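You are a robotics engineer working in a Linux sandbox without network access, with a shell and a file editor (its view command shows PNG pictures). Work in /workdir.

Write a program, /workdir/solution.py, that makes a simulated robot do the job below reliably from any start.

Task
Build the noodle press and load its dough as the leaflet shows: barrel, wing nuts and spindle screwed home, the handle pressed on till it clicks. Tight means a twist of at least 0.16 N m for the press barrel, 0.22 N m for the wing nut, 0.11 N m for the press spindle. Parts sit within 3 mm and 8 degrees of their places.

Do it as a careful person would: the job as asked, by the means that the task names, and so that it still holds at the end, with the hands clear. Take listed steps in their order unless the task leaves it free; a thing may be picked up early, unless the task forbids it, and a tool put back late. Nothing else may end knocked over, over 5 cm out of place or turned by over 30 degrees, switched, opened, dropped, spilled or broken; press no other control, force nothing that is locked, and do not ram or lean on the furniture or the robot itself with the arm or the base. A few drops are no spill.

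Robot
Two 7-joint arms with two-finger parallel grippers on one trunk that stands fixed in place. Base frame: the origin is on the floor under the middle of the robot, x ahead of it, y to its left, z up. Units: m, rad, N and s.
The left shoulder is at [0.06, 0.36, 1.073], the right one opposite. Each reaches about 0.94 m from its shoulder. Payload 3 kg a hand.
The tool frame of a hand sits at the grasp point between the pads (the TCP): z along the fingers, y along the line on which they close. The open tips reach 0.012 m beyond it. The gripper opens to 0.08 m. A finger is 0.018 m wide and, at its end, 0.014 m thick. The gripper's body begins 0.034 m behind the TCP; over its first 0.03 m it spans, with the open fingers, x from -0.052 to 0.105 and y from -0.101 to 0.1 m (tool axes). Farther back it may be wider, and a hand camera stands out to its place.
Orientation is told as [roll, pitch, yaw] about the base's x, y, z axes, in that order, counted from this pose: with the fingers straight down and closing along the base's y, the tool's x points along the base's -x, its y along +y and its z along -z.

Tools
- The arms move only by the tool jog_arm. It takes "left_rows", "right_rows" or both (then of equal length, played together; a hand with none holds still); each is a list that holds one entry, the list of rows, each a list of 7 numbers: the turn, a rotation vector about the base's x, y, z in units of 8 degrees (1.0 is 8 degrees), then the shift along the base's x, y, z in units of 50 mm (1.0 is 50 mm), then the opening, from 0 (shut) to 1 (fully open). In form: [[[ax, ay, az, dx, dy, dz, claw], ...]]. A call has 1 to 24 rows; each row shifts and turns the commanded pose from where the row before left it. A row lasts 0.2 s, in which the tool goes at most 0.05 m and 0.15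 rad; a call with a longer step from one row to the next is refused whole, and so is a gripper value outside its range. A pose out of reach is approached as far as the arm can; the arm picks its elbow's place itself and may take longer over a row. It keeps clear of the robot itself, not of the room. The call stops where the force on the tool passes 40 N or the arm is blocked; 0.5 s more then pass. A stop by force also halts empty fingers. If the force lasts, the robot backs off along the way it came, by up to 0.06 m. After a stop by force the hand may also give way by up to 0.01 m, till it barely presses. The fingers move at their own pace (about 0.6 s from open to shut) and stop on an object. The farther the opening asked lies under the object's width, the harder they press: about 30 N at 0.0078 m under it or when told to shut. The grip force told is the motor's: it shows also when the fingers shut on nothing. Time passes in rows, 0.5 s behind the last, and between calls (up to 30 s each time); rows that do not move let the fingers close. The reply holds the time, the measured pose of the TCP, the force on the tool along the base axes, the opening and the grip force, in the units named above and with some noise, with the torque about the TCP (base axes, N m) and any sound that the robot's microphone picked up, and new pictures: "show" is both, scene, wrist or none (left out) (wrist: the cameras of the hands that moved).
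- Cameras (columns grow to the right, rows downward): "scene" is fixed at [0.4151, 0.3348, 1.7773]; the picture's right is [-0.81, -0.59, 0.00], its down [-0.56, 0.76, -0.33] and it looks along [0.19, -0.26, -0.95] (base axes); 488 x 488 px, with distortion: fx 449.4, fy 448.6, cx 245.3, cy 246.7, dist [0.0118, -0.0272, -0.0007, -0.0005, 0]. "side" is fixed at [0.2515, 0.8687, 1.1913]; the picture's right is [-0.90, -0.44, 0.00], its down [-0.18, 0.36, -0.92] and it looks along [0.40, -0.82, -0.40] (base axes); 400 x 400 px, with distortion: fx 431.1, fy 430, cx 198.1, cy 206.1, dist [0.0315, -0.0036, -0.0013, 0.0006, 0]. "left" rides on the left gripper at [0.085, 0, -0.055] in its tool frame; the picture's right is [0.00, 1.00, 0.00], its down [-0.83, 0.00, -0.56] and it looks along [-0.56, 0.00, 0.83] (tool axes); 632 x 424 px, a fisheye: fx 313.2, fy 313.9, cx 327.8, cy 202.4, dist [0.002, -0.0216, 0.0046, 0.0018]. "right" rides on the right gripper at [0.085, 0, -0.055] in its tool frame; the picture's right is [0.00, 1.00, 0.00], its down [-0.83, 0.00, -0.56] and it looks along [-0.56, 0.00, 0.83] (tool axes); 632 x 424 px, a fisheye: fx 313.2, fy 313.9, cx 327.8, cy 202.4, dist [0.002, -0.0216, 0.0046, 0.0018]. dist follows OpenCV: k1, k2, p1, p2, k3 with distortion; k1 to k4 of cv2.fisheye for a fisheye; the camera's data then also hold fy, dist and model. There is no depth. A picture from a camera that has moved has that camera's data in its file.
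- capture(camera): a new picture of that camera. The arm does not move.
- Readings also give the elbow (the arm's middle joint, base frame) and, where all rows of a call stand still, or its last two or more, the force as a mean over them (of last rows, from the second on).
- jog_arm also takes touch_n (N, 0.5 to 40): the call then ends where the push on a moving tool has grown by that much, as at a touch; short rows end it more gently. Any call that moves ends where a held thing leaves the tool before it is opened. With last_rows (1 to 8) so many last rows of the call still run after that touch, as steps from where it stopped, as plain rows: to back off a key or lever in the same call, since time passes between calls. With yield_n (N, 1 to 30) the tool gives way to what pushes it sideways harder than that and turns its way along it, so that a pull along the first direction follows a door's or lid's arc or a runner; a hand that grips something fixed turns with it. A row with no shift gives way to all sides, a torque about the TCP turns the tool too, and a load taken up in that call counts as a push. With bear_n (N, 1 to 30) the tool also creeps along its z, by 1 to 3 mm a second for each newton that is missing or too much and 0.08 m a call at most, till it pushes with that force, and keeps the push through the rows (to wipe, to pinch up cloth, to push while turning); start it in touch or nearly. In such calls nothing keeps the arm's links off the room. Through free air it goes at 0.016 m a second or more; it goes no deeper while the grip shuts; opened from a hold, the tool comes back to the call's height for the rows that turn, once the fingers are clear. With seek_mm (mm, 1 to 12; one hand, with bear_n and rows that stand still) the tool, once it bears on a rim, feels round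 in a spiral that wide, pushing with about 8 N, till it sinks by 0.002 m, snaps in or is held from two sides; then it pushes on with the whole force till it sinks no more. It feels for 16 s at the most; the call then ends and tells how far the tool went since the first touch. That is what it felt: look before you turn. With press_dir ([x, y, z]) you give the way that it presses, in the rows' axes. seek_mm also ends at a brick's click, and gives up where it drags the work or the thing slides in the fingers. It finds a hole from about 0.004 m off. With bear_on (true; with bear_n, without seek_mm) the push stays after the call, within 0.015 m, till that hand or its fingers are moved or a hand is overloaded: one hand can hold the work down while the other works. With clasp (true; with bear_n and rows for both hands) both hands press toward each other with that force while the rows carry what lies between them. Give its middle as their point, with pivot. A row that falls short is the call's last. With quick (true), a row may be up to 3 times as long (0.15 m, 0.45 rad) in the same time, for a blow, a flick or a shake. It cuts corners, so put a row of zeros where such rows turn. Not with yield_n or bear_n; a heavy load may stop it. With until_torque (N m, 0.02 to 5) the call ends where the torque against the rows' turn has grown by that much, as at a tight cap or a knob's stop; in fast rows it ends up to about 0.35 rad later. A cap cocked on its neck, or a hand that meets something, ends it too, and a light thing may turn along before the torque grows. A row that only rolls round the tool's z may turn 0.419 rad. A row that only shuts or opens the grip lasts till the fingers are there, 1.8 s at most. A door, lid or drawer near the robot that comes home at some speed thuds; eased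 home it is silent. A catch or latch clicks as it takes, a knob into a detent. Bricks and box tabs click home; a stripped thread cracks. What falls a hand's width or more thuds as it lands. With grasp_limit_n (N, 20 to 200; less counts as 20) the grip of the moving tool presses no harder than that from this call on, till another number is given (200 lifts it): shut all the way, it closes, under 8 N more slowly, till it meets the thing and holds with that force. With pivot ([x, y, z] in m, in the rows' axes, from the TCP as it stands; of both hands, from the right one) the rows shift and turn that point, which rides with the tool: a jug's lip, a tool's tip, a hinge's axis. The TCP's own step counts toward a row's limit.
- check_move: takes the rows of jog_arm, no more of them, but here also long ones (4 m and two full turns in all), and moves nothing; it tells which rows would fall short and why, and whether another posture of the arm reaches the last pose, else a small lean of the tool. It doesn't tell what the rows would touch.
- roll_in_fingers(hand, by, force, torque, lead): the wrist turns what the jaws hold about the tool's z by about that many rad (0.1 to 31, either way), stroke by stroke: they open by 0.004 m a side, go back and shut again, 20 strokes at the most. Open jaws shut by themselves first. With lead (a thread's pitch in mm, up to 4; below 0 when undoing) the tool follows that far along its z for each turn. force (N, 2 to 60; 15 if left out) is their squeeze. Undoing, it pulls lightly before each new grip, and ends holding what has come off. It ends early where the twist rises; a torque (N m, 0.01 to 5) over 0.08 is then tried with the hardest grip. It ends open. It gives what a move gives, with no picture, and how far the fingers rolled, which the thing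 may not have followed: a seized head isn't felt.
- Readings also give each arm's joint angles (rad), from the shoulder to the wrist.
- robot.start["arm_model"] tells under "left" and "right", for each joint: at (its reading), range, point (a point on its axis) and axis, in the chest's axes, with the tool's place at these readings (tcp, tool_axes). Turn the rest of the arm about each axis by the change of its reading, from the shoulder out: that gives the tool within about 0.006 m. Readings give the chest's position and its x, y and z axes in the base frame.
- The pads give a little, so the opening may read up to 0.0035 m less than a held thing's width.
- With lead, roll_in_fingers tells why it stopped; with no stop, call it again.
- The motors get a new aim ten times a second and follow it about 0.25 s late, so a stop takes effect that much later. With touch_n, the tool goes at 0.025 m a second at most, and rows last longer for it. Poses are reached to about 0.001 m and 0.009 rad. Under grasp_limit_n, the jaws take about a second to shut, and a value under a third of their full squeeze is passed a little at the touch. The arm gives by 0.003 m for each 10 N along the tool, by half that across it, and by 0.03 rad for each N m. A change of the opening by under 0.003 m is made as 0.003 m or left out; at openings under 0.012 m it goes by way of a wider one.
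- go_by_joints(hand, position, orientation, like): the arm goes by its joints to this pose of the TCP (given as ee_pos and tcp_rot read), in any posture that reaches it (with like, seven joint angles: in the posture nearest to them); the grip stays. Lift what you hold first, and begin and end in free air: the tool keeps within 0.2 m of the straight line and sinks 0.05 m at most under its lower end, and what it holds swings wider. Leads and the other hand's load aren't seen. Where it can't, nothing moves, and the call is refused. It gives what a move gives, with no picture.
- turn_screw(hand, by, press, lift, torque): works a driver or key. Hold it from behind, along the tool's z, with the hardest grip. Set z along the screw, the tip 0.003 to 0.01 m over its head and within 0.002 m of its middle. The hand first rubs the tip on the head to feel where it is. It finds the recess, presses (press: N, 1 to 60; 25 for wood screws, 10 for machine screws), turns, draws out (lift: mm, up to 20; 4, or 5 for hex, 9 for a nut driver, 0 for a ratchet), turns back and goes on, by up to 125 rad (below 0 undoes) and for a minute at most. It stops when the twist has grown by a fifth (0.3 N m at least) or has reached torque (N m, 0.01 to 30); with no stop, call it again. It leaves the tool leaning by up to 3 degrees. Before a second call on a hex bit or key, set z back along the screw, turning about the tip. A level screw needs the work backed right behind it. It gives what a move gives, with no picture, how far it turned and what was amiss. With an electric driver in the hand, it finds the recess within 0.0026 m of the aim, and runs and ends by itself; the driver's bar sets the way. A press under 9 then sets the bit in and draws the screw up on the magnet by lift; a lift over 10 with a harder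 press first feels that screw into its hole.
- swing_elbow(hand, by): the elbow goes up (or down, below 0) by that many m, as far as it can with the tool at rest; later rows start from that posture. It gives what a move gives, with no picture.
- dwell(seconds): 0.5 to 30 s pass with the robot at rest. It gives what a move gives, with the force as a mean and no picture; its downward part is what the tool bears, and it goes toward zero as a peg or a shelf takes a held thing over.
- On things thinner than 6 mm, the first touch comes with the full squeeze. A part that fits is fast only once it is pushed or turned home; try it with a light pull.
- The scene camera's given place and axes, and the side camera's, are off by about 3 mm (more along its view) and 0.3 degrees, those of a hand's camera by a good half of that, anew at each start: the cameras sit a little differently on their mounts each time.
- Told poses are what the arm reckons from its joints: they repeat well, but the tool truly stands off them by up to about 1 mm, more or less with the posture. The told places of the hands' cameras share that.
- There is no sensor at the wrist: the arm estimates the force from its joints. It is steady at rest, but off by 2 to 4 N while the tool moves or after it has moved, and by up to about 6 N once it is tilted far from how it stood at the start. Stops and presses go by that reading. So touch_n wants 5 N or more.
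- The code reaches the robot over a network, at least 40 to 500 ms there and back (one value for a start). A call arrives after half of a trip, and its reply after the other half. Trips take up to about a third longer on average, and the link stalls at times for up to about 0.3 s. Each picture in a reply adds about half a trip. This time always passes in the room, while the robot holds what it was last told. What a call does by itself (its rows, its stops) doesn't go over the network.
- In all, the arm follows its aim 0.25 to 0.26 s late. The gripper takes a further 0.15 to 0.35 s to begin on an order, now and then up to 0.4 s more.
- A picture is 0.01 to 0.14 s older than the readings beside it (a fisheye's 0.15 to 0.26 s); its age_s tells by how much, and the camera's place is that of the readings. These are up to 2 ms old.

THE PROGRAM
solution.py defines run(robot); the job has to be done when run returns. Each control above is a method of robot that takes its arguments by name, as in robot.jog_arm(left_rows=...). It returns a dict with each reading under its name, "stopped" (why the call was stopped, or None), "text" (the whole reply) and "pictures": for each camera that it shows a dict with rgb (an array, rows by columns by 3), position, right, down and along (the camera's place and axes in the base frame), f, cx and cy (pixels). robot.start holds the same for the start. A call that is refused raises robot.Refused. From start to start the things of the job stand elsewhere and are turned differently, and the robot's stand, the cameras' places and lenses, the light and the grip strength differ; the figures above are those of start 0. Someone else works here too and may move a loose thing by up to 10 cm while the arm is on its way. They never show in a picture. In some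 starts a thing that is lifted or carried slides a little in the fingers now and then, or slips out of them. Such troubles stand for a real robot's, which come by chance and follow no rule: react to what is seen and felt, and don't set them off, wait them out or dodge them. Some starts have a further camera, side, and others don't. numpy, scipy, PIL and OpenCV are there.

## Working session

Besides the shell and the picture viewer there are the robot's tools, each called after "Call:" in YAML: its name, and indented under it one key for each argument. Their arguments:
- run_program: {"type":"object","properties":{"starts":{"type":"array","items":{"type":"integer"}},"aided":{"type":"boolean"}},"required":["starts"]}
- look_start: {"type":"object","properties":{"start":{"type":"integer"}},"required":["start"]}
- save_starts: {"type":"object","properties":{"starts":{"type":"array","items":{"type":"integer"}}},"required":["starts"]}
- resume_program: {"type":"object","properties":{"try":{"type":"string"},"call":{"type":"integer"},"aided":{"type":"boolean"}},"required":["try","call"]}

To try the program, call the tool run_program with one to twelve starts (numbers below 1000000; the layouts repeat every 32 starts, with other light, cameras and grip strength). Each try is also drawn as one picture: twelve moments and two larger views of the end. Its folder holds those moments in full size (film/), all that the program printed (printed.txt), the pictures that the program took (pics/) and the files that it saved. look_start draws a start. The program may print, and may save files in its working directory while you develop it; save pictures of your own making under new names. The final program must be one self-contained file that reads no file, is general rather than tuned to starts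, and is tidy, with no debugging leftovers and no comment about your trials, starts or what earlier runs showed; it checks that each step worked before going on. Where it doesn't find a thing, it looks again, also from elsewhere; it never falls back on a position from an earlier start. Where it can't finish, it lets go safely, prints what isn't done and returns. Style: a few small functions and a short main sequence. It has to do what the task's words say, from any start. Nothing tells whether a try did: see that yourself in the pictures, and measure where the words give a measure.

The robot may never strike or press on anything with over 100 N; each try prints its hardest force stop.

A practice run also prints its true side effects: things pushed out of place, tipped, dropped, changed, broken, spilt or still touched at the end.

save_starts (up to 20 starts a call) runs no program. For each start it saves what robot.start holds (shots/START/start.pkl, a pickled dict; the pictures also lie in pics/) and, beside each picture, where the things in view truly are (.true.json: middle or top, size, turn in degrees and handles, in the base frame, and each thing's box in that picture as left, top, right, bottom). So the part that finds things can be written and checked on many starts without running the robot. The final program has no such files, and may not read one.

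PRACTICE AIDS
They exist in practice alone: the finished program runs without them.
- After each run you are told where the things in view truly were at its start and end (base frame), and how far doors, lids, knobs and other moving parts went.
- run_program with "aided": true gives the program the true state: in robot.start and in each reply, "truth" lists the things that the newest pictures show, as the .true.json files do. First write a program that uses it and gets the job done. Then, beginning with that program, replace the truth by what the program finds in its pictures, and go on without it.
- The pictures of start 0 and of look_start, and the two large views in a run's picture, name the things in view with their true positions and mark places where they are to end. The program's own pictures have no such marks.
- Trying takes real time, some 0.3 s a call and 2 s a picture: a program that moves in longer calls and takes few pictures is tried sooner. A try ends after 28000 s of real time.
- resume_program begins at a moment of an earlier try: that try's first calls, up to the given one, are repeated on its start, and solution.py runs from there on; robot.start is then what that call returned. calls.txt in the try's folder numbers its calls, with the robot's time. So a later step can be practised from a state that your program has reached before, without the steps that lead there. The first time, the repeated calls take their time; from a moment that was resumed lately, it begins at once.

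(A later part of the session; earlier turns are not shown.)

```bash
cd /workdir; sed -n 420,880p solution.py
```

```text
            at = place(trial)
            return np.concatenate([((view.project(apply(at, edges[:, :3])) - found) * normal).sum(1)
                                   for view, edges, found, normal, _ in shown])

        weight, miss = np.concatenate([each[-1] for each in shown]), misses(x)
        slope = np.array([(misses(x + 1e-6 * np.eye(len(x))[i]) - miss) / 1e-6 for i in free]).T
        change = np.zeros(len(free))
        for _ in range(5):
            trust = weight / (1 + ((miss + slope @ change) / (0.5 * reach)) ** 2)
            change = -np.linalg.solve(slope.T @ (slope * trust[:, None]) + np.diag(prior),
                                      slope.T @ (trust * miss) + prior * x[free])
        x[free] += change
    place(x)
    return x, float(np.mean(np.minimum(1, 2 * weight) * np.exp(-0.5 * ((miss + slope @ change) / 0.6) ** 2)))


def fit(shape, T, views, slack, others=(), start=3, about=None):
    """Refines a pose; slack is along and about the axes of the frame `about`, or the part's own."""
    frame = T if about is None else about
    back = inv(frame) @ T
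    x, score = adjust(shape, views, lambda trial: frame @ nudge(trial) @ back, slack, others, start)
    return frame @ nudge(x) @ back, score


def best_of(fits):
    return max(fits, key=lambda each: each[1])


def search(shape, T, views, slack, others=(), start=4, about=None):
    """Like fit, but begins anew a slack's width to each side as long as the match is poor."""
    best = fit(shape, T, views, slack, others, start, about)
    for six in [share * row for size in (1, 0.5) for row in np.diag(slack) if row.any() for share in (size, -size)]:
        if best[1] > 0.55:
            break
        frame = best[0] if about is None else about
        best = best_of([best, fit(shape, frame @ nudge(six) @ inv(frame) @ best[0], views, slack, others, start, about)])
    return best


def likeness(image, colour):
    logs = np.log(image.clip(0) + 6)
    red, blue, spread = colour
    off = (logs[..., 0] - logs[..., 1] - red) ** 2 + (logs[..., 2] - logs[..., 1] - blue) ** 2
    return np.exp(-0.5 * off / spread ** 2)


class Plan:
    """The workplace as seen from above, on a grid whose rows run along x."""
    CELL, COARSE = 0.0015, 8

    def __init__(self, views, behind=(0.1, 0.48), ahead=(0.42, 0.48)):
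        self.views = views
        eyes = np.array([view.eye[:2] for view in views])
        self.corner = eyes.min(0) - behind
        self.count = ((eyes.max(0) + ahead - self.corner) / self.CELL // self.COARSE).astype(int)

    def point(self, cell):
        return self.corner + np.asarray(cell) * self.CELL

    def layers(self, z):
        """Each view laid on the level plane at z, with how well it sees each cell."""
        nodes = self.point(np.indices(self.count).transpose(1, 2, 0) * self.COARSE + (self.COARSE - 1) / 2)
        nodes = np.dstack([nodes, np.full(self.count, z)])
        size = tuple(self.count[::-1] * self.COARSE)
        for view in self.views:
            weight = view.sees(nodes.reshape(-1, 3)).reshape(self.count) * unit(view.eye - nodes)[..., 2] ** 6
            yield view.sample(cv2.resize(view.project(nodes), size)), cv2.resize(weight, size)

    def features(self, z, colour):
        """Edge direction as a doubled angle (two channels) and likeness to the colour."""
        total, weights = 0, 0.03
        for image, weight in self.layers(z):
            gx, gy = cv2.Sobel(image, -1, 0, 1), cv2.Sobel(image, -1, 1, 0)
            edge = np.dstack([np.einsum('ijk,ijk->ij', gx - gy, gx + gy), np.einsum('ijk,ijk->ij', gx, 2 * gy)])
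            edge /= np.hypot(edge[..., :1], edge[..., 1:]) + 60 ** 2
            total = total + np.dstack([edge, likeness(image, colour)]) * weight[..., None]
            weights = weights + weight[..., None]
        return cv2.GaussianBlur((total / weights).astype(np.float32), (0, 0), 0.8)

    def stencil(self, shape, yaw):
        """The features that the shape's face would show."""
        face, T = shape[0], upright((0, 0, 0), yaw)
        edges = outline(shape, UP, self.CELL / 2)
        edges = edges[(abs(edges[:, 2] - face.z1) < 0.0011) & (edges[:, 5] == 0)]
        half = int(norm(edges[:, :2], axis=1).max() / self.CELL) + 2
        cells = np.round(apply(T, edges[:, :3])[:, :2] / self.CELL).astype(int) + half
        doubled = 2 * (np.arctan2(edges[:, 4], edges[:, 3]) + yaw + np.pi / 2)
        stencil = np.zeros((2 * half + 1, 2 * half + 1, 3), np.float32)
        np.add.at(stencil, tuple(cells.T), np.c_[np.cos(doubled), np.sin(doubled), 0 * doubled] / len(edges))
        grid = (np.indices(stencil.shape[:2]).reshape(2, -1).T - half) * self.CELL
        inside = distance([face], T, np.c_[grid, np.full(len(grid), face.z1)]) < 0.0004
        stencil[..., 2] = 0.5 * inside.reshape(stencil.shape[:2]) / inside.sum()
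        return stencil

    def guesses(self, kind, count):
        """The poses at which the plan looks most like the part."""
        shape, peaks = SHAPES[kind], []
        yaws = np.arange(0, np.pi, 7.5 * DEG) if isinstance(shape[0], Block) else [0]
        for rest in LOOKS[kind].rests:
            features = self.features(TABLE + rest + shape[0].z1, LOOKS[kind].colour)
            for yaw in yaws:
                stencil = self.stencil(shape, yaw)
                scores = cv2.matchTemplate(features, stencil, cv2.TM_CCORR)
                for _ in range(count):
                    _, score, _, (column, row) = cv2.minMaxLoc(scores)
                    point = self.point(np.array([row, column]) + len(stencil) // 2)
                    peaks.append((score, upright((*point, TABLE + rest), yaw)))
                    cv2.circle(scores, (column, row), 14, 0, -1)
        best = []
        for score, T in sorted(peaks, key=lambda peak: -peak[0]):
            if len(best) < count and all(apart(T, other) > 0.02 for _, other in best):
                best.append((score, T))
        return best


class Table:
    """Tells where the table top is bare."""

    def __init__(self, views, stand):
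        self.plan = Plan(views)
        around = apply(stand, outline([Block(0.105, 0.075, 0, 0, edges='t')], UP, 0.004)[:, :3])
        colours = np.vstack([view.sample(view.project(around)[None])[0][view.sees(around)] for view in views])
        red, green, blue = np.log(np.median(colours, axis=0) + 6)
        bare = self.plan.features(TABLE, (red - green, blue - green, 0.11))[..., 2] > 0.45
        bare = cv2.morphologyEx(bare.astype(np.uint8), cv2.MORPH_CLOSE, np.ones((3, 3)))
        self.bare = np.pad(bare[1:-1, 1:-1], 1)

    def cells(self, points):
        return np.round((points[:, :2] - self.plan.corner) / Plan.CELL).astype(int).clip(0, np.array(self.bare.shape) - 1)

    def room(self, lifted=()):
        """A function for the distance from points to anything but bare table, once the parts are lifted."""
        bare = self.bare.copy()
        for part in lifted:
            hull = cv2.convexHull(self.cells(apply(part.pose, skeleton(part.shape[:1])))[:, ::-1].astype(np.int32))
            cv2.fillConvexPoly(bare, hull, 1)
            cv2.polylines(bare, [hull], True, 1, 13)
        rooms = cv2.distanceTransform(bare, cv2.DIST_L2, 3) * Plan.CELL
        return lambda points: rooms[tuple(self.cells(points).T)].min()


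def refine(kind, T, views, others=(), method=fit):
    """Fits a loose part to the views. Plates may lie aslant on a tray's rim; the rest keep their level."""
    aslant = (0.004, 0.12, 0.08) if kind in PLATES else (0, 0, 0)
    yaw = 0.1 if kind in ('stand', *PLATES, *WINGED) else 0
    return method(SHAPES[kind], T, views, (0.005, 0.005, *aslant, yaw), others, 4)


def refine_level(kind, T, views, others):
    """Fits a loose part on whichever level suits the views best: table, tray or rest."""
    tries = []
    for rest in (0, 0.004, 0.013):
        sight = T[:3, 3] - views[0].eye
        tries.append(refine(kind, pose(sight * (TABLE + rest - T[2, 3]) / sight[2]) @ T, views, others))
    return max(tries, key=lambda each: each[1] + 0.05 * (abs(each[0][2, 3] - T[2, 3]) < 0.001))


def refine_turned(kind, T, views, others=()):
    """Fits a loose part, also trying the turns that its top face does not tell."""
    starts = [T]
    if kind in PLATES:
        starts += [no_lower(upright(T[:3, 3], heading(T) + yaw), TABLE + 0.012 * abs(roll)) @ pose(axes=turn([roll, 0, 0]))
                   for roll, yaw in product((0, -0.48, 0.48), (0, -0.06, 0.06))]
    if kind in WINGED:
        starts += [T @ upright((0, 0, 0), yaw) for yaw in np.arange(1, 9) * 20 * DEG]
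    return best_of(refine(kind, start, views, others) for start in starts)


def vacant(T, things):
    return all(apart(T, at) > 0.025 and distance(shape, at, apply(T, [[0, 0, 0.005]]))[0] > 0.005 for shape, at in things)


def sightings(kind, plan, known, least):
    """Where two views show a part of this kind, away from the known things, each with a score near 1 if it is good."""
    for look, guess in plan.guesses(kind, 7):
        views = [view for view in plan.views if view.sees(apply(guess, [UP * SHAPES[kind][0].z1]))[0]]
        if len(views) > 1 and look / LOOKS[kind].good > least - 0.38 and vacant(guess, known):
            T, score = refine_turned(kind, guess, sorted(views, key=lambda view: apart(view.pose, guess))[:2])
            if apart(T, guess) < 0.02:
                yield (look + score) / LOOKS[kind].good, kind, T


def recognise(kinds, plans, known, least):
    """Finds parts of these kinds that score at least so much, the best matches first, no two in one place."""
    missing, found = list(kinds), []
    seen = [each for kind in sorted(set(kinds)) for plan in plans for each in sightings(kind, plan, known, least)]
    for score, kind, T in sorted(seen, key=lambda each: -each[0]):
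        if score > least and kind in missing and vacant(T, known + [(part.shape, part.pose) for part in found]):
            missing.remove(kind)
            found.append(Part(kind, T))
    return found


# ---------------------------------------------------------------- moving

class Arm:
    """One arm. It is kept in an upright plane through its shoulder, the elbow up."""
    UPPER, LOWER, REACH = 0.3266, 0.3928, 0.713

    def __init__(self, robot, name):
        self.robot, self.name, self.side = robot, name, 1 if name == 'left' else -1
        self.shoulder = np.array([0.06, 0.36 * self.side, 1.073])
        self.home = tool((0.42, 0.04 + 0.37 * self.side, 1.05))
        self.reply, self.opening, self.mount = robot.start, 0.08, np.zeros(6)
        self.aimed, self.part, self.hold, self.clicked = self.now, None, None, False

    def read(self, key):
        return np.array(self.reply[f'{self.name}_{key}'])

    @property
    def now(self):
        return tool(self.read('ee_pos'), *self.read('tcp_rot')[::-1])

    @property
    def yaw(self):
        return tool_angles(self.now)[2]

    @property
    def width(self):
        return float(self.read('gripper_width'))

    def wrist(self, T):
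        """The wrist's bearing from the shoulder, how far out it is and how far up."""
        axis = T[:3, 2]
        point = T[:3, 3] - 0.207 * axis - self.shoulder
        out = point * [1, 1, 0]
        point -= 0.088 * unit(out - (out @ axis) * axis)
        return np.arctan2(point[1], point[0]), np.hypot(*point[:2]), point[2]

    def stretch(self, T):
        return np.hypot(*self.wrist(T)[1:])

    def roll(self, T):
        """The last joint's angle, which is 0 with the camera toward the shoulder."""
        return wrap(self.side * (tool_angles(T)[2] - self.wrist(T)[0]) + 0.785) - 0.785

    def easy(self, T, aside=0):
        """The upright tool pose at T that suits the arm best, or turned aside from that."""
        return tool(T[:3, 3], self.wrist(tool(T[:3, 3]))[0] - 0.2 * self.side + aside)

    def strain(self, T):
        """0 for an easy pose, more toward the arm's limits, infinite beyond them."""
        if T[2, 2] > -np.cos(37 * DEG) or self.stretch(T) > self.REACH or not -3.45 < self.roll(T) < 1.85:
            return np.inf
        return 25 * max(0, self.stretch(T) - 0.695) + 0.1 * abs(self.roll(T) + 0.2)

    def posture(self, T):
        bearing, out, up = self.wrist(T)
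        a, b, d = self.UPPER, self.LOWER, np.hypot(out, up)
        shoulder = np.arctan2(out, up) - np.arccos(min(1, (a * a + d * d - b * b) / (2 * a * d))) - 0.2554
        elbow = np.arctan2(out, up) + np.arccos(min(1, (b * b + d * d - a * a) / (2 * b * d))) + 0.2116 - shoulder
        return [-self.side * bearing, shoulder, 0, elbow, 0, np.pi - shoulder - elbow, self.roll(T)]

    def drawn_in(self, T):
        """The pose, brought toward the shoulder as far as it takes to reach it."""
        inward = pose(0.003 * unit((self.shoulder - T[:3, 3]) * [1, 1, 0]))
        while self.stretch(T) > 0.708:
            T = inward @ T
        return T

    def rows(self, shift=(0, 0, 0), spin=(0, 0, 0), count=1):
        row = [*np.divide(spin, 8 * DEG * count), *np.divide(shift, 0.05 * count), self.opening / 0.08]
        return [[float(value) for value in row]] * count

    def note(self, reply, rows=()):
        """Takes the reply to some rows. The hand scatters about the commanded pose, so further moves
        start from that one, mended by a share of what was read."""
        self.reply, T = reply, self.aimed
        self.clicked |= any(sound in str(reply.get('heard')) for sound in ('snap', 'click'))
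        for row in np.array(rows):
            T = pose(T[:3, 3] + 0.05 * row[3:6], turn(8 * DEG * row[:3]) @ T[:3, :3])
        miss, spin = (self.now - T)[:3, 3], twist(T, self.now)
        share = 1 if reply['stopped'] or norm(miss) > 0.0016 or norm(spin) > 0.02 else 0.25
        self.aimed = pose(T[:3, 3] + share * miss, turn(share * spin) @ T[:3, :3])

    def jog(self, rows, **options):
        """Plays the rows; tells whether they ran to their end."""
        for first in range(0, len(rows), 24):
            some = rows[first:first + 24]
            self.note(self.robot.jog_arm(**{f'{self.name}_rows': [some]}, **options), some)
            if self.reply['stopped']:
                return False
        return True

    def path(self, *legs):
        """Rows through the legs, each a pose and the step by which to go there."""
        rows, at = [], self.aimed
        for goal, step in legs:
            shift, spin = (goal - at)[:3, 3], twist(at, goal)
            rows += self.rows(shift, spin, int(max(norm(shift) / step, norm(spin) / 0.12)) + 1)
            at = goal
        return rows

    def move(self, *legs, rest=2):
        return self.jog(self.path(*legs) + self.rows() * rest)

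    def feel(self, *legs):
        """Moves and stops at a touch; tells whether the way was free."""
        return self.jog(self.path(*legs), touch_n=6)

    def grip(self, opening, rows=2):
        self.opening = opening
        if not self.jog(self.rows() * rows):
            self.jog(self.rows() * rows)

    def travel(self, goal):
        """Goes by the joints, through free air."""
        reply = self.robot.go_by_joints(
            hand=self.name, position=goal[:3, 3].tolist(), orientation=tool_angles(goal).tolist(),
            like=[float(angle) for angle in self.posture(goal)])
        self.aimed = goal
        self.note(reply)

    def look(self):
        picture = self.robot.capture(camera=self.name)['pictures'][self.name]
        return View(picture, (fingers(self.width) + PALM, self.now), self.mount)

    def holds(self, force=0.3):
        """Whether the fingers are on the part; a faint grip is read a second time."""
        if self.read('grip_force') < force:
            self.grip(self.opening)
        width = GRIPS[self.part.kind].width
        return abs(self.width - width) < min(0.012, 0.7 * width) and self.read('grip_force') >= force


# ---------------------------------------------------------------- choosing grips and places

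def awkwardness(arm, T, part, at, things):
    """How hard it is for the arm to hold the part, lying at `at`, from the tool pose T."""
    strain = arm.strain(T)
    if strain == np.inf:
        return strain
    jaws = fingers(GRIPS[part.kind].opening)
    tips = min(gap(jaws, T, things) + 0.003, apply(T, skeleton(jaws))[:, 2].min() - TABLE + 0.004)
    body = min(gap(BODY, T, things + [(part.shape, at)]), apply(T, skeleton(BODY))[:, 2].min() - TABLE - 0.013)
    return np.inf if min(tips, body) < 0.002 else strain + 60 * max(0, 0.014 - tips) + max(0, 0.02 / body - 1)


def grips(part):
    """The ways to grip a part, as costs with tool poses. The handle can be taken by its bars, too."""
    grip = GRIPS[part.kind]
    most = 60 if part.kind in PLATES else 30
    for yaw, pitch in product(np.arange(0, 360, 5) * DEG, np.arange(-most, most + 1, 10) * DEG):
        skew = abs(np.sin(yaw)) * (part.kind in WINGED)
        if skew > 0.3:
            continue
        corner = turn([0, pitch, 0]) @ [0.0095 * np.sign(pitch), 0, -0.012]
        back = -corner[0] * (abs(pitch) > 35 * DEG)
        for x in (0, -0.038, 0.038) if part.kind == 'handle' and skew < 0.01 else (0,):
            T = part.pose @ upright((x, 0, 0), yaw) @ tool((back, grip.aside, grip.tip - corner[2]), 0, pitch)
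            yield 2.5 * abs(pitch) + 0.5 * (pitch != 0) + 1.5 * skew + 1.2 * (x != 0), T


def stroke_start(arm, kind, seat):
    """The tool's yaw at which each stroke of a screwed part begins."""
    middle = arm.wrist(tool(seat[:3, 3]))[0] - 0.5 * arm.side
    if kind == 'barrel':
        middle = min(heading(seat), heading(seat) + np.pi, key=lambda yaw: abs(wrap(yaw - middle + 0.3 * arm.side)))
    return middle + THREADS[kind].stroke / 2


def choose_seat(arm, part, hold, seat, things):
    """The cost and the pose of the part, turned on its seat as suits the hand that holds it."""
    if part.kind in THREADS:
        yaws = [stroke_start(arm, part.kind, seat) - tool_angles(seat @ inv(hold))[2]]
    else:
        yaws = np.arange(0, 2 * np.pi, np.pi if part.kind in (*PLATES, 'handle') else 5 * DEG)
    seats = [seat @ upright((0, 0, 0), yaw) for yaw in yaws]
    return cheapest([(arm.strain(at @ inv(hold)), at) for at in seats],
                    lambda at: awkwardness(arm, at @ inv(hold), part, at, things))


def choose_grip(arm, part, things, seat, failed):
    """The best tool pose for gripping a part, unlike those that have failed; for a plate, if it can be,
    one that also serves on the seat."""
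    def extra(T):
        cost = awkwardness(arm, T, part, part.pose, things)
        if cost < np.inf and seat is not None and part.kind in PLATES:
            cost += min(5, choose_seat(arm, part, inv(T) @ part.pose, seat, things)[0])
        return cost + 2 * sum((T[:3, 1] @ other[:3, 1]) ** 4 for other in failed if apart(T, other) < 0.025)

    now = arm.now
    return cheapest([(cost + arm.strain(T) + 0.2 * min(0.6, norm((now - T)[:3, :3])), T) for cost, T in grips(part)], extra)[1]


def choose_spot(arm, room, stand, things):
    """Where to lay the held part on the bare table: the tool's pose for it and the part's, once it lies."""
    part, points = arm.part, skeleton(arm.part.shape)
    options = []
    for x, y, yaw in product(np.arange(0.35, 0.8, 0.025), np.arange(-0.1, 0.6, 0.025), np.arange(0, 2 * np.pi, 30 * DEG)):
        flat = upright((x, y * arm.side, TABLE), yaw)
        if apart(flat, stand) > 0.2 and arm.stretch(tool(flat[:3, 3])) < 0.68 and room(apply(flat, points[::4])) > 0.015:
            options += [(2 * apart(flat, arm.now) + 3 * abs(lean), (flat, lean)) for lean in np.arange(-2, 3) * 15 * DEG]

    def leaned(flat, lean):
        at = flat @ pose(axes=turn(lean * arm.hold[1, :3]))
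        return raised(at, TABLE - apply(at, points)[:, 2].min())

    def extra(choice):
        at = leaned(*choice)
        return np.inf if gap(part.shape, at, things) < 0.02 else awkwardness(arm, at @ inv(arm.hold), part, at, things)

    choice = cheapest(options, extra)[1]
    return choice and (leaned(*choice) @ inv(arm.hold), choice[0])


# ---------------------------------------------------------------- the job

# Where the hands look from, as x, y of the left hand, y of the right one, and yaw; a second round if need be.
SURVEYS = ([(x, 0.3, -0.22, 0) for x in (0.79, 0.635, 0.48, 0.36)],
           [(x, 0.4, -0.16, -80 * DEG) for x in (0.8, 0.62, 0.44)])
SEEN = 0.3


class Job:
    def __init__(self, robot):
        self.robot, self.arms = robot, (Arm(robot, 'left'), Arm(robot, 'right'))
        self.parts, self.stand, self.table = [], None, None
        self.steps, self.rests, self.failed_grips = list(STEPS), [], []

    def things(self, *without):
        return [(part.shape, part.pose) for part in self.parts if part not in without]

    def loose(self, kind):
        return [part for part in self.parts if part.kind == kind and not part.mounted]

    def arm_for(self, part):
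        return min(self.arms, key=lambda arm: arm.stretch(tool(part.pose[:3, 3])))

    def base(self, step):
        """The mounted part on which the step's part is centred."""
        return next((part for part in self.parts if part.mounted and part.kind == step.on), None)

    def seat(self, step, height):
        T = self.stand.pose @ pose((step.x, 0, height))
        if self.base(step):
            T[:2, 3] = self.base(step).pose[:2, 3]
        return T

    def move_stand(self, T):
        """Notes the stand's new pose, with all that is mounted on it."""
        if abs(wrap(heading(T) - heading(self.stand.pose))) > np.pi / 2:
            T = T @ upright((0, 0, 0), np.pi)
        change = T @ inv(self.stand.pose)
        for part in self.parts:
            if part.mounted:
                part.pose = change @ part.pose

    # ------------------------------------------------------------ getting about

    def ceiling(self, arm):
        """The height at which the hand and its load pass over everything."""
        top = max([TABLE + POST_TOP] + [apply(T, skeleton(shape))[:, 2].max() for shape, T in self.things(arm.part)])
        below = apply(arm.hold, skeleton(arm.part.shape))[:, 2].max() if arm.part else 0
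        return top + 0.035 + max(0.04, below)

    def rise(self, arm):
        """Straight up out of whatever is near, then on to the ceiling."""
        height = self.ceiling(arm)
        for _ in range(3):
            now = arm.aimed
```

```bash
cd /workdir; sed -n 880,1324p solution.py
```

```text
            now = arm.aimed
            if now[2, 3] > height - 0.008:
                return
            clear = no_lower(now, min(height, max(now[2, 3] + 0.06, TABLE + 0.16)))
            arm.jog(arm.rows() + arm.path((raised(now, 0.007), 0.008), (clear, 0.018),
                                          (arm.drawn_in(no_lower(now, height)), 0.035)) + arm.rows())
        if arm.now[2, 3] < height - 0.02:
            raise Trouble(f'the {arm.name} hand is caught')

    def cruise(self, arm, goal):
        """Up and across, to over the goal."""
        over = arm.drawn_in(no_lower(goal, self.ceiling(arm)))
        if min(apart(arm.now, goal), apart(arm.now, over)) > 0.015 or norm(twist(arm.now, goal)) > 0.3:
            self.rise(arm)
            arm.travel(over)

    def descend(self, arm, goal):
        """To the goal from above, slowing down at the end."""
        self.cruise(arm, goal)
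        heights = [z for z in (TABLE + POST_TOP + 0.01, goal[2, 3] + 0.02) if goal[2, 3] + 0.015 < z < arm.now[2, 3] - 0.01]
        arm.move(*[(arm.drawn_in(no_lower(goal, z)), 0.03) for z in sorted(heights, reverse=True)], (goal, 0.011))

    def park(self, *arms):
        for arm in arms:
            if apart(arm.now, arm.home) > 0.13 or arm.now[2, 3] < 0.97:
                self.rise(arm)
                self.cruise(arm, arm.home)

    def view_over(self, arm, T):
        """A picture from over T, with the other hand out of the way."""
        self.park(*[other for other in self.arms if other is not arm])
        self.rise(arm)
        self.cruise(arm, T)
        return arm.look()

    # ------------------------------------------------------------ finding

    def survey(self, with_stand):
        """Finds all loose parts anew, and the stand if asked."""
        self.parts = [part for part in self.parts if part.mounted]
        missing, plans = ['stand'] * with_stand + [step.kind for step in self.steps], []
        for arm in self.arms:
            if arm.width < 0.075:
                self.rise(arm)
                arm.grip(0.08, 1)
        for stations, least in zip(SURVEYS, (0.76, 0.7)):
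            plans += [Plan([self.view_over(arm, tool((x, ys[i], 1.06), yaw)) for x, *ys, yaw in stations])
                      for i, arm in enumerate(self.arms)]
            for part in recognise(missing, plans, [] if 'stand' in missing else self.things(), least):
                missing.remove(part.kind)
                if part.kind == 'stand' and self.stand:
                    self.move_stand(part.pose)
                else:
                    self.stand = part if part.kind == 'stand' else self.stand
                    self.parts.append(part)
            if not missing:
                break
        if not self.stand:
            raise Trouble('the stand was not found')
        self.rests = self.rests or [(RESTS[part.kind], part.pose) for part in self.parts if part.kind in RESTS]
        self.table = Table([view for plan in plans for view in plan.views], self.stand.pose)

    def calibrate(self, arm):
        """Finds how the camera sits on its mount, from four looks at the stand."""
        stand = self.stand.pose
        views = [self.view_over(arm, tool((*stand[:2, 3], z), arm.side * yaw * DEG) @ pose((0.06, 0, 0)))
                 for yaw, z in ((60, 1.03), (0, 1.0), (-60, 1.03), (-115, 1.0))]

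        def place(x):
            for view in views:
                view.remount(x[6:])
            return stand @ nudge(x[:6])

        slack = [0.01, 0.01, 0.0003, 0, 0, 0.05] + [0.002] * 3 + [0.004] * 3
        x, score = adjust(self.stand.shape, views, place, slack, self.things(self.stand), start=8)
        if score < SEEN:
            raise StandMoved('the stand is not where it was seen')
        arm.mount = x[6:]
        self.move_stand(stand @ nudge(x[:6] * [1, 1, 0, 0, 0, 1]))

    def hiding(self, arm, part):
        """All that may hide the part from the arm's camera."""
        return self.things(part, arm.part) + ([(arm.part.shape, arm.now @ arm.hold)] if arm.part else [])

    def follow_stand(self, arm, view):
        """Notes where the view shows the stand; tells whether it does."""
        T, score = refine('stand', self.stand.pose, [view], self.hiding(arm, self.stand), search)
        if score < SEEN:
            known = self.stand.pose
            for _, guess in Plan([view], 0.33, 0.33).guesses('stand', 3):
                self.move_stand(guess)
                T, score = best_of([(T, score), refine('stand', guess, [view], self.hiding(arm, self.stand), search)])
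                self.move_stand(known)
        if score >= SEEN:
            self.move_stand(T)
        return score >= SEEN

    # ------------------------------------------------------------ making room

    def overreach(self, stand):
        """By how much the hardest step would overstretch its arm with the stand there."""
        return max([-1] + [arm.stretch(tool(apply(stand, [step.x, 0, step.entry + GRIPS[step.kind].tip + 0.03]))) - 0.705
                           for step in self.steps for arm in map(self.arm_for, self.loose(step.kind))])

    def choose_stand_place(self, lifted):
        room, base = self.table.room([self.stand, *lifted]), skeleton(self.stand.shape[:1])
        shifts = product(np.arange(-0.24, 0.03, 0.01), np.arange(-0.14, 0.15, 0.01), [0])

        def extra(T):
            free = room(apply(T, base))
            return np.inf if free < 0.01 or self.overreach(T) > -0.003 else 4 * max(0, 0.022 - free)

        return cheapest([(norm(shift), pose(shift) @ self.stand.pose) for shift in shifts], extra)[1]

    def bring_stand_near(self, excess):
        """Sees to it that the arms reach all of the press, clearing plates out of the way."""
        if self.overreach(self.stand.pose) <= excess:
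            return
        goal = self.choose_stand_place([])
        if goal is not None:
            self.carry_stand(goal)
            return
        plates = [part for kind in PLATES for part in self.loose(kind)]
        goal = self.choose_stand_place(plates)
        if goal is None:
            raise Trouble('there is no room for the stand within reach')
        plate = min(plates, key=lambda part: gap(part.shape, part.pose, [(self.stand.shape, goal)]))
        self.pick(self.arm_for(plate), plate)
        self.put_down(self.arm_for(plate), goal)
        raise Retry(f'the {plate.kind} was cleared away')

    def post_grip(self, arm):
        """The hand on the nearer post, leaning away from the other one, and the way out from there."""
        stand = self.stand.pose
        out = stand[:3, 0] * np.sign(stand[1, 0]) * arm.side
        leans = [tool(stand[:3, 3] + POST * out + 0.162 * UP, np.arctan2(-out[1], -out[0]), -lean * DEG)
                 for lean in (22, 26, 30, 34)]
        return next((T for T in leans if arm.stretch(raised(T, 0.04)) < 0.705), leans[-1]), pose(0.07 * out)

    def both(self, opening, shift, count):
        """Moves both hands alike; tells whether both still hold their posts."""
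        self.arms[0].opening = self.arms[1].opening = opening
        rows = self.arms[0].rows(shift, count=count) + self.arms[0].rows()
        reply = self.robot.jog_arm(left_rows=[rows], right_rows=[rows])
        for arm in self.arms:
            arm.note(reply, rows)
        return not reply['stopped'] and all(0.003 < arm.width < 0.012 for arm in self.arms)

    def carry_stand(self, goal):
        """Carries the stand by its two posts, just over the table."""
        views = []
        for arm in self.arms:
            grip, out = self.post_grip(arm)
            arm.opening = 0.04
            self.descend(arm, arm.drawn_in(raised(out @ grip, 0.05)))
            views.append(arm.look())
        T, score = fit(self.stand.shape, self.stand.pose, views, (0.01, 0.01, 0, 0, 0, 0.2), self.things(self.stand), 8)
        if score < SEEN / 2:
            raise StandMoved('the stand is not where it was seen')
        self.move_stand(T)
        for arm in self.arms:
            grip = self.post_grip(arm)[0]
            arm.move((raised(grip, 0.045), 0.015), rest=0)
            arm.feel((grip, 0.004))
        before = self.arms[0].now
        if self.both(0, (0, 0, 0), 2):
            if self.both(0, 0.018 * UP, 5):
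                self.both(0, (goal - T)[:3, 3], int(apart(goal, T) / 0.007) + 4)
            self.both(0, -0.018 * UP, 9)
        self.move_stand(pose((self.arms[0].now - before)[:3, 3] * [1, 1, 0]) @ T)
        self.both(0.04, (0, 0, 0), 1)
        self.both(0.04, 0.05 * UP, 4)
        for arm in self.arms:
            arm.move((arm.drawn_in(self.post_grip(arm)[1] @ arm.now), 0.02), rest=0)

    # ------------------------------------------------------------ taking and putting down

    def pick(self, arm, part, seat=None):
        """Takes a part, after a look from high above and one from close by."""
        arm.opening = GRIPS[part.kind].opening
        views = [self.view_over(arm, arm.easy(part.pose))]
        for _ in range(4):
            self.locate(part, views[:1] + views[1:][-1:])
            goal = choose_grip(arm, part, self.things(part) + self.rests, seat, self.failed_grips)
            if goal is None:
                raise Retry(f'there is no free grip on the {part.kind}')
            if len(views) > 1 and apart(arm.now, goal) < 0.012 and norm(twist(arm.now, goal)) < 0.3:
                break
            self.descend(arm, raised(goal, 0.04))
            views.append(arm.look())
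        arm.feel((raised(goal, 0.028), 0.005), (goal, 0.004))
        arm.part = part
        if arm.now[2, 3] > goal[2, 3] + 0.005 or not self.close(arm):
            self.failed_grips.append(goal)
            self.give_up(arm, Retry(f'the {part.kind} was missed'), carried=False)
        arm.hold = inv(arm.now) @ part.pose
        arm.hold[1, 3] -= apply(arm.hold, [0, 0, GRIPS[part.kind].tip + 0.005])[1] + GRIPS[part.kind].aside
        self.rise(arm)
        self.check_hold(arm)

    def locate(self, part, views):
        others = self.things(part)
        T, score = refine(part.kind, part.pose, views, others, search)
        if part.kind in PLATES + WINGED:
            T, score = refine(part.kind, refine_turned(part.kind, T, views, others)[0], views, others, search)
        if len(views) > 1 and part.kind not in PLATES and T[2, 3] < TABLE + 0.02:
            T, score = refine_level(part.kind, T, views, others)
        if score < SEEN:
            raise Retry(f'the {part.kind} is not where it was seen')
        part.pose = T

    def close(self, arm):
        """Shuts the grip; on dough only as far as it takes to hold it."""
        for opening in ((0.039, 0.036, 0.033) if arm.part.kind == 'dough' else (0,)):
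            arm.grip(opening, 6 if opening else 2)
            if arm.holds(0.7):
                return True
        return False

    def check_hold(self, arm):
        if not arm.holds():
            self.give_up(arm, Retry(f'the {arm.part.kind} slipped'), carried=arm.width > 0.0008)

    def release(self, arm):
        arm.opening, arm.part = GRIPS[arm.part.kind].opening, None
        self.rise(arm)

    def put_down(self, arm, stand):
        """Puts the held part back; a plate goes on the bare table, clear of the stand's place."""
        part = arm.part
        spot = part.kind in PLATES and choose_spot(arm, self.table.room(), stand, self.things(part))
        goal, part.pose = spot or (part.pose @ inv(arm.hold), part.pose)
        self.descend(arm, raised(goal, 0.045))
        arm.feel((raised(goal, 0.008), 0.004), (raised(goal, -0.006), 0.002))
        self.release(arm)

    def give_up(self, arm, reason, carried=True):
        """Empties the hand and ends this try at the step."""
        if carried:
            self.put_down(arm, self.stand.pose)
        else:
            self.release(arm)
        raise reason

    # ------------------------------------------------------------ building

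    def measure_hold(self, arm, view):
        """Finds how the part really sits in the fingers: it may have slid, or turned about the pads."""
        part, now, yaw = arm.part, arm.now, 0.03 * (arm.part.kind in PLATES + WINGED)
        slid = search(part.shape, now @ arm.hold, [view], (0.002, 0.0007, 0.003, 0, 0, yaw), about=now)
        turned = search(part.shape, slid[0], [view], (0.002, 0.0007, 0.003, 0, 0.06, yaw), about=now)
        plainly = turned[1] > slid[1] + 0.04 and norm(twist(slid[0], turned[0])) > 0.04
        T, score = turned if plainly or part.kind in PLATES else slid
        if score > SEEN:
            arm.hold = inv(now) @ T

    def measure(self, arm, step):
        """Finds the held part and its place in one picture."""
        self.check_hold(arm)
        view, base = arm.look(), self.base(step)
        if step.kind != 'dough':
            self.measure_hold(arm, view)
        if not self.follow_stand(arm, view):
            self.give_up(arm, StandMoved('the stand is not where it was seen'))
        if base:
            T, score = fit(base.shape, base.pose, [view], (0.001, 0.001, 0, 0, 0, 0), self.hiding(arm, base))
            if score > SEEN:
                base.pose = T

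    def aim(self, arm, step):
        """A function for the tool pose that holds the part at a height over its seat, turned as suits the hand."""
        at = choose_seat(arm, arm.part, arm.hold, self.seat(step, step.stop), self.things(arm.part))[1]
        if at is None:
            self.give_up(arm, Retry(f'the {step.kind} needs another grip'))
        turned = inv(self.seat(step, step.stop)) @ at
        return lambda height: self.seat(step, height) @ turned @ inv(arm.hold)

    def insert(self, arm, step):
        """Brings the held part over its place and lowers it home."""
        self.cruise(arm, self.aim(arm, step)(step.entry))
        for _ in range(3):
            self.measure(arm, step)
            goal = self.aim(arm, step)
            self.descend(arm, goal(step.entry + 0.016))
            self.measure(arm, step)
            arm.move((goal(step.entry + 0.005), 0.008), rest=1)
            if self.lower(arm, goal(step.stop)[2, 3]):
                return
            arm.move((no_lower(arm.aimed, goal(step.entry + 0.025)[2, 3]), 0.006))
        self.give_up(arm, Retry(f'the {step.kind} does not go into its place'))

    def lower(self, arm, z):
        """Lowers the hand a little past z and eases off, feeling for the way in where the part catches."""
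        seeks_left = 2
        for _ in range(8):
            now = arm.aimed
            way = now[2, 3] - z + 0.002
            legs = [(0.024, 0.002), (way - 0.008, 0.005)] if way > 0.045 else []
            arm.feel(*[(raised(now, -depth), step) for depth, step in legs + [(way, 0.002), (way - 0.0019, 0.002)]])
            if arm.now[2, 3] < z + 0.003:
                return True
            if arm.now[2, 3] > now[2, 3] - 0.0015:
                if arm.part.kind == 'dough' or not seeks_left or not arm.holds():
                    break
                arm.jog(arm.rows() * 4, bear_n=8, seek_mm=3, press_dir=[0, 0, -1])
                seeks_left -= 1
        return False

    def regrip(self, arm, thread, yaw, shift=(0, 0, 0)):
        """Lets go of a screwed part, turns the hand back to the yaw and takes hold again."""
        arm.opening, back = thread.opening, wrap(yaw - arm.yaw - 2.5) + 2.5
        rows = arm.rows(shift) + arm.rows(spin=UP * back, count=int(abs(back) / 0.38) + 1) + arm.rows()
        arm.opening = 0
        arm.jog(rows + arm.rows())
        if not arm.holds():
            self.give_up(arm, Retry(f'the {arm.part.kind} was lost while turning it'), carried=False)

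    def square_up(self, arm, step, yaw):
        """Sees to it that the hand stands upright and centred on a part that rests on its thread."""
        thread, height = THREADS[step.kind], GRIPS[step.kind].tip + 0.012
        goal = tool((*apply(arm.now @ arm.hold, UP * height)[:2], self.seat(step, step.stop + height)[2, 3]), yaw)
        if norm((goal - arm.now)[:3, 3]) > 0.0022 or norm(twist(arm.now, goal)) > 0.03:
            arm.grip(thread.opening)
            arm.move((goal, 0.004))
            arm.move((goal, 0.004), rest=0)
            self.regrip(arm, thread, yaw)

    def screw(self, arm, step):
        """Turns the part in strokes till its twist stops the hand twice in a row. If the pads only
        slide on it, a light pull tells whether it is fast."""
        thread, home = THREADS[step.kind], self.seat(step, step.seat + GRIPS[step.kind].tip + 0.012)
        start, nearly = stroke_start(arm, step.kind, home), 2 * np.pi * thread.turns - 1.2
        self.square_up(arm, step, start)
        turned, left, stopped, began, aimed = 0, thread.stroke, False, arm.now, arm.now[:3, 3]
        while turned < nearly + 4 * np.pi:
            if left < 0.1:
                shift = 0.7 * (pivot(began, arm.now) - aimed) * [1, 1, 0]
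                self.regrip(arm, thread, start, shift)
                left, began, aimed = thread.stroke, arm.now, aimed + shift
            gentle = stopped or turned > nearly - 0.1
            angle, before = left if gentle else min(left, nearly - turned), arm.yaw
            feed = np.clip(arm.now[2, 3] - home[2, 3], 0, thread.pitch * angle / (2 * np.pi))
            rows = arm.rows(-UP * feed) + arm.rows(spin=-UP * angle, count=int(angle / (0.07 if gentle else 0.28)) + 1)
            ran = arm.jog(rows, until_torque=thread.twist + 0.16 if gentle else 0.55)
            angle = wrap(before - arm.yaw - 2.5) + 2.5
            if stopped and not ran and angle < 0.2:
                return
            turned, left, stopped = turned + angle, left - angle, not ran
        if arm.feel((raised(arm.aimed, 0.008), 0.002)):
            self.give_up(arm, Retry(f'the {step.kind} does not take its thread'))

    def press_on(self, arm, step):
        """Lets go of the handle and presses on its hub with the shut fingertips till it clicks."""
        hub = tool(self.seat(step, step.stop + arm.part.shape[0].z1 + 0.012)[:3, 3], arm.yaw)
        arm.opening = GRIPS[step.kind].opening
        arm.jog(arm.rows() + arm.path((raised(arm.aimed, 0.026), 0.008), (raised(hub, 0.01), 0.012)))
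        arm.grip(0, 1)
        arm.feel((hub, 0.002))
        for force in (16, 23, 30):
            if not arm.clicked:
                arm.jog(arm.rows() * 12, bear_n=force)
        if not arm.clicked:
            arm.move((raised(hub, 0.002), 0.004))
            arm.jog(arm.path((raised(hub, -0.016), 0.0008)), touch_n=37)
        arm.move((raised(hub, 0.008), 0.004), rest=0)
        if not arm.clicked:
            raise Trouble('the handle does not click')

    def inspect(self, arm, part, step):
        """Checks by eye that the part is on its seat, if need be from other sides."""
        play = 0.002 if step.kind in LOOSE_FITS else 0.0005
        for side in (0, 1.2, -1.2):
            seat = self.seat(step, step.seat)
            view = self.view_over(arm, arm.easy(seat, side)) if side else arm.look()
            self.follow_stand(arm, view)
            T = pose(self.seat(step, step.seat)[:3, 3], part.pose[:3, :3])
            slack = (play, play, 0.002, 0, 0, 0.2 * (step.kind in WINGED))
            found, score = search(part.shape, T, [view], slack, self.things(part), start=3)
            if score > SEEN / 2 and apart(found, T) < 0.005 and abs(found[2, 3] - T[2, 3]) < 0.006:
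                part.pose, part.mounted = T, True
                return
        raise Retry(f'the {step.kind} is not on its seat')

    def do(self, step):
        parts = self.loose(step.kind)
        if len(parts) < sum(other.kind == step.kind for other in self.steps):
            raise Retry(f'a {step.kind} is not to be seen')
        part, arm = parts[0], self.arm_for(parts[0])
        self.bring_stand_near(0.007)
        self.pick(arm, part, self.seat(step, step.stop))
        arm.clicked = False
        self.insert(arm, step)
        before = arm.now
        if step.kind in THREADS:
            self.screw(arm, step)
        if step.kind == 'handle' and not arm.clicked:
            self.press_on(arm, step)
        part.pose = self.seat(step, step.seat)
        if step.kind in WINGED:
            part.pose = upright(part.pose[:3, 3], heading(before @ arm.hold) + arm.yaw - tool_angles(before)[2])
        self.release(arm)
        self.inspect(arm, part, step)
        self.steps.remove(step)

    def prepare(self):
        self.bring_stand_near(0)
        for arm in self.arms[::-1]:
            self.calibrate(arm)
        self.bring_stand_near(0.004)

    def persist(self, action, *arguments):
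        """Carries out an action, looking at everything anew before each further try."""
        for tries_left in range(4, -1, -1):
            try:
                return action(*arguments)
            except Retry as reason:
                if not tries_left:
                    raise Trouble(reason) from None
                print(f'Looking again: {reason}.')
                self.survey(isinstance(reason, StandMoved))

    def finish(self):
        """Lets go of what is still held and takes the hands away."""
        for arm in self.arms:
            if arm.part and apart(arm.now, self.stand.pose) < 0.07 and arm.now[2, 3] < self.ceiling(arm) - 0.03:
                self.release(arm)
            elif arm.part:
                self.put_down(arm, self.stand.pose)
            self.park(arm)


def run(robot):
    job = Job(robot)
    try:
        job.survey(with_stand=True)
        job.persist(job.prepare)
        for step in STEPS:
            job.persist(job.do, step)
        print('The press is built and loaded.')
    except (Trouble, robot.Refused) as reason:
        print(f'Stopped: {reason}. Not done: ' + ', '.join(step.name for step in job.steps) + '.')
    try:
        job.finish()
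    except (Trouble, robot.Refused) as reason:
        print(f'The hands could not be taken away: {reason}.')
```

```bash
cd /workdir; ls runs/036*/ | head -20; for d in runs/036*/*/; do echo $d; cat $d/printed.txt; done; awk '{ if (length($0) > 120) print FILENAME": "FNR": "length($0) }' solution.py; cat /tmp/ed.py; cat dev/seq.py
```

```text
runs/036_start227/:
calls.txt
film
film.png
pics
printed.txt
solution.py

runs/036_start231/:
calls.txt
film
film.png
pics
printed.txt
solution.py

runs/036_start233/:
calls.txt
film
film.png
runs/036_start227/film/
runs/036_start227/pics/
runs/036_start231/film/
runs/036_start231/pics/
runs/036_start233/film/
runs/036_start233/pics/
runs/036_start242/film/
runs/036_start242/pics/
solution.py: 455: 121
solution.py: 548: 122
solution.py: 581: 123
solution.py: 589: 122
solution.py: 802: 127
solution.py: 809: 122
solution.py: 811: 121
solution.py: 812: 121
solution.py: 899: 124
solution.py: 981: 121
import re
def sub(f,a,b):
    p='/workdir/src/'+f; s=open(p).read(); assert s.count(a)==1,(f,a,s.count(a)); open(p,'w').write(s.replace(a,b))
"""seq.py RUN : the hand pictures of a run with the camera's place."""
import sys,glob,json,numpy as np
run=sys.argv[1]; a,b=(int(x) for x in sys.argv[2:4]) if len(sys.argv)>2 else (0,9999)
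out=[]
for f in sorted(glob.glob(run+'/pics/*.json')):
    n=f.split('/')[-1][:-5]
    if 'true' in n or not a<=int(n[:3])<=b: continue
    d=json.load(open(f)); A=np.array([d['right'],d['down'],d['along']]); z=-.56*A[1]+.83*A[2]; x=-.83*A[1]-.56*A[2]
    p=np.array(d['position'])-.085*x+.055*z
    out.append('%s(%.0f,%.0f,%.0f)'%(n[:5].replace('_',''),*(p*1000)))
print(' '.join(out))cat: runs/036_start227/film//printed.txt: No such file or directory
cat: runs/036_start227/pics//printed.txt: No such file or directory
cat: runs/036_start231/film//printed.txt: No such file or directory
cat: runs/036_start231/pics//printed.txt: No such file or directory
cat: runs/036_start233/film//printed.txt: No such file or directory
cat: runs/036_start233/pics//printed.txt: No such file or directory
cat: runs/036_start242/film//printed.txt: No such file or directory
cat: runs/036_start242/pics//printed.txt: No such file or directory
```

```bash
cd /workdir; cat runs/036_start242/printed.txt; python3 dev/seq.py runs/036_start242 30 80; head -3 runs/036_start242/calls.txt; grep -n "" runs/036_start242/calls.txt | sed -n 150,260p | cut -c1-110
```

```text
Looking again: the dough slipped.
Looking again: the dough slipped.
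The press is built and loaded.
050r(654,113,1030) 052r(624,62,1000) 055r(654,10,1030) 057r(709,8,1000) 061l(654,10,1030) 064l(624,62,1000) 066l(654,114,1030) 068l(709,117,999) 071l(726,424,999) 074l(697,392,811)
1 2.8 s go_by_joints
2 2.9 s capture
3 5.1 s go_by_joints
150:150 323.7 s jog_arm
151:151 326.5 s jog_arm
152:152 329.9 s jog_arm
153:153 331.1 s jog_arm
154:154 332.3 s jog_arm
155:155 334.2 s go_by_joints
156:156 337.6 s go_by_joints
157:157 337.7 s capture
158:158 339.8 s go_by_joints
159:159 339.9 s capture
160:160 341.6 s go_by_joints
161:161 341.7 s capture
162:162 343.3 s go_by_joints
163:163 343.4 s capture
164:164 346.8 s go_by_joints
165:165 346.9 s capture
166:166 349.1 s go_by_joints
167:167 349.2 s capture
168:168 351.0 s go_by_joints
169:169 351.1 s capture
170:170 352.6 s go_by_joints
171:171 352.8 s capture
172:172 366.1 s go_by_joints
173:173 366.2 s capture
174:174 369.2 s jog_arm
175:175 369.3 s capture
176:176 372.7 s jog_arm
177:177 374.9 s jog_arm
178:178 376.4 s jog_arm
179:179 379.0 s jog_arm
180:180 380.1 s jog_arm
181:181 382.9 s jog_arm
182:182 386.1 s jog_arm
183:183 389.7 s jog_arm
184:184 390.9 s jog_arm
185:185 392.8 s go_by_joints
186:186 396.2 s go_by_joints
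187:187 396.3 s capture
188:188 398.4 s go_by_joints
189:189 398.6 s capture
190:190 400.3 s go_by_joints
191:191 400.4 s capture
192:192 401.9 s go_by_joints
193:193 402.0 s capture
194:194 405.4 s go_by_joints
195:195 405.6 s capture
196:196 407.8 s go_by_joints
197:197 407.9 s capture
198:198 409.6 s go_by_joints
199:199 409.7 s capture
200:200 411.2 s go_by_joints
201:201 411.3 s capture
202:202 426.5 s go_by_joints
203:203 426.6 s capture
204:204 429.7 s jog_arm
205:205 429.8 s capture
206:206 432.9 s jog_arm
207:207 434.9 s jog_arm
208:208 438.3 s jog_arm
209:209 441.0 s go_by_joints
210:210 441.1 s capture
211:211 443.6 s jog_arm
212:212 443.7 s capture
213:213 445.1 s jog_arm
214:214 447.4 s jog_arm
215:215 449.8 s jog_arm
216:216 449.9 s capture
217:217 452.2 s go_by_joints
218:218 452.3 s capture
219:219 455.3 s jog_arm
220:220 455.4 s capture
221:221 458.7 s jog_arm
222:222 460.2 s jog_arm
223:223 462.0 s jog_arm
224:224 465.4 s jog_arm
225:225 467.8 s go_by_joints
226:226 467.9 s capture
227:227 470.6 s jog_arm
228:228 470.7 s capture
229:229 472.1 s jog_arm
230:230 474.3 s jog_arm
231:231 476.9 s jog_arm
232:232 477.0 s capture
233:233 479.8 s go_by_joints
234:234 479.9 s capture
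235:235 483.0 s jog_arm
236:236 483.1 s capture
237:237 486.4 s jog_arm
238:238 487.8 s jog_arm
239:239 491.0 s jog_arm
240:240 493.9 s go_by_joints
241:241 494.0 s capture
242:242 496.7 s jog_arm
243:243 496.8 s capture
244:244 498.6 s jog_arm
245:245 501.3 s jog_arm
246:246 503.7 s jog_arm
247:247 503.9 s capture
248:248 506.2 s go_by_joints
249:249 506.4 s capture
250:250 510.0 s jog_arm
251:251 510.1 s capture
252:252 513.7 s jog_arm
253:253 515.1 s jog_arm
254:254 518.1 s jog_arm
255:255 519.8 s go_by_joints
256:256 519.9 s capture
257:257 521.9 s jog_arm
258:258 522.0 s capture
259:259 523.4 s jog_arm
260:260 528.8 s jog_arm
```

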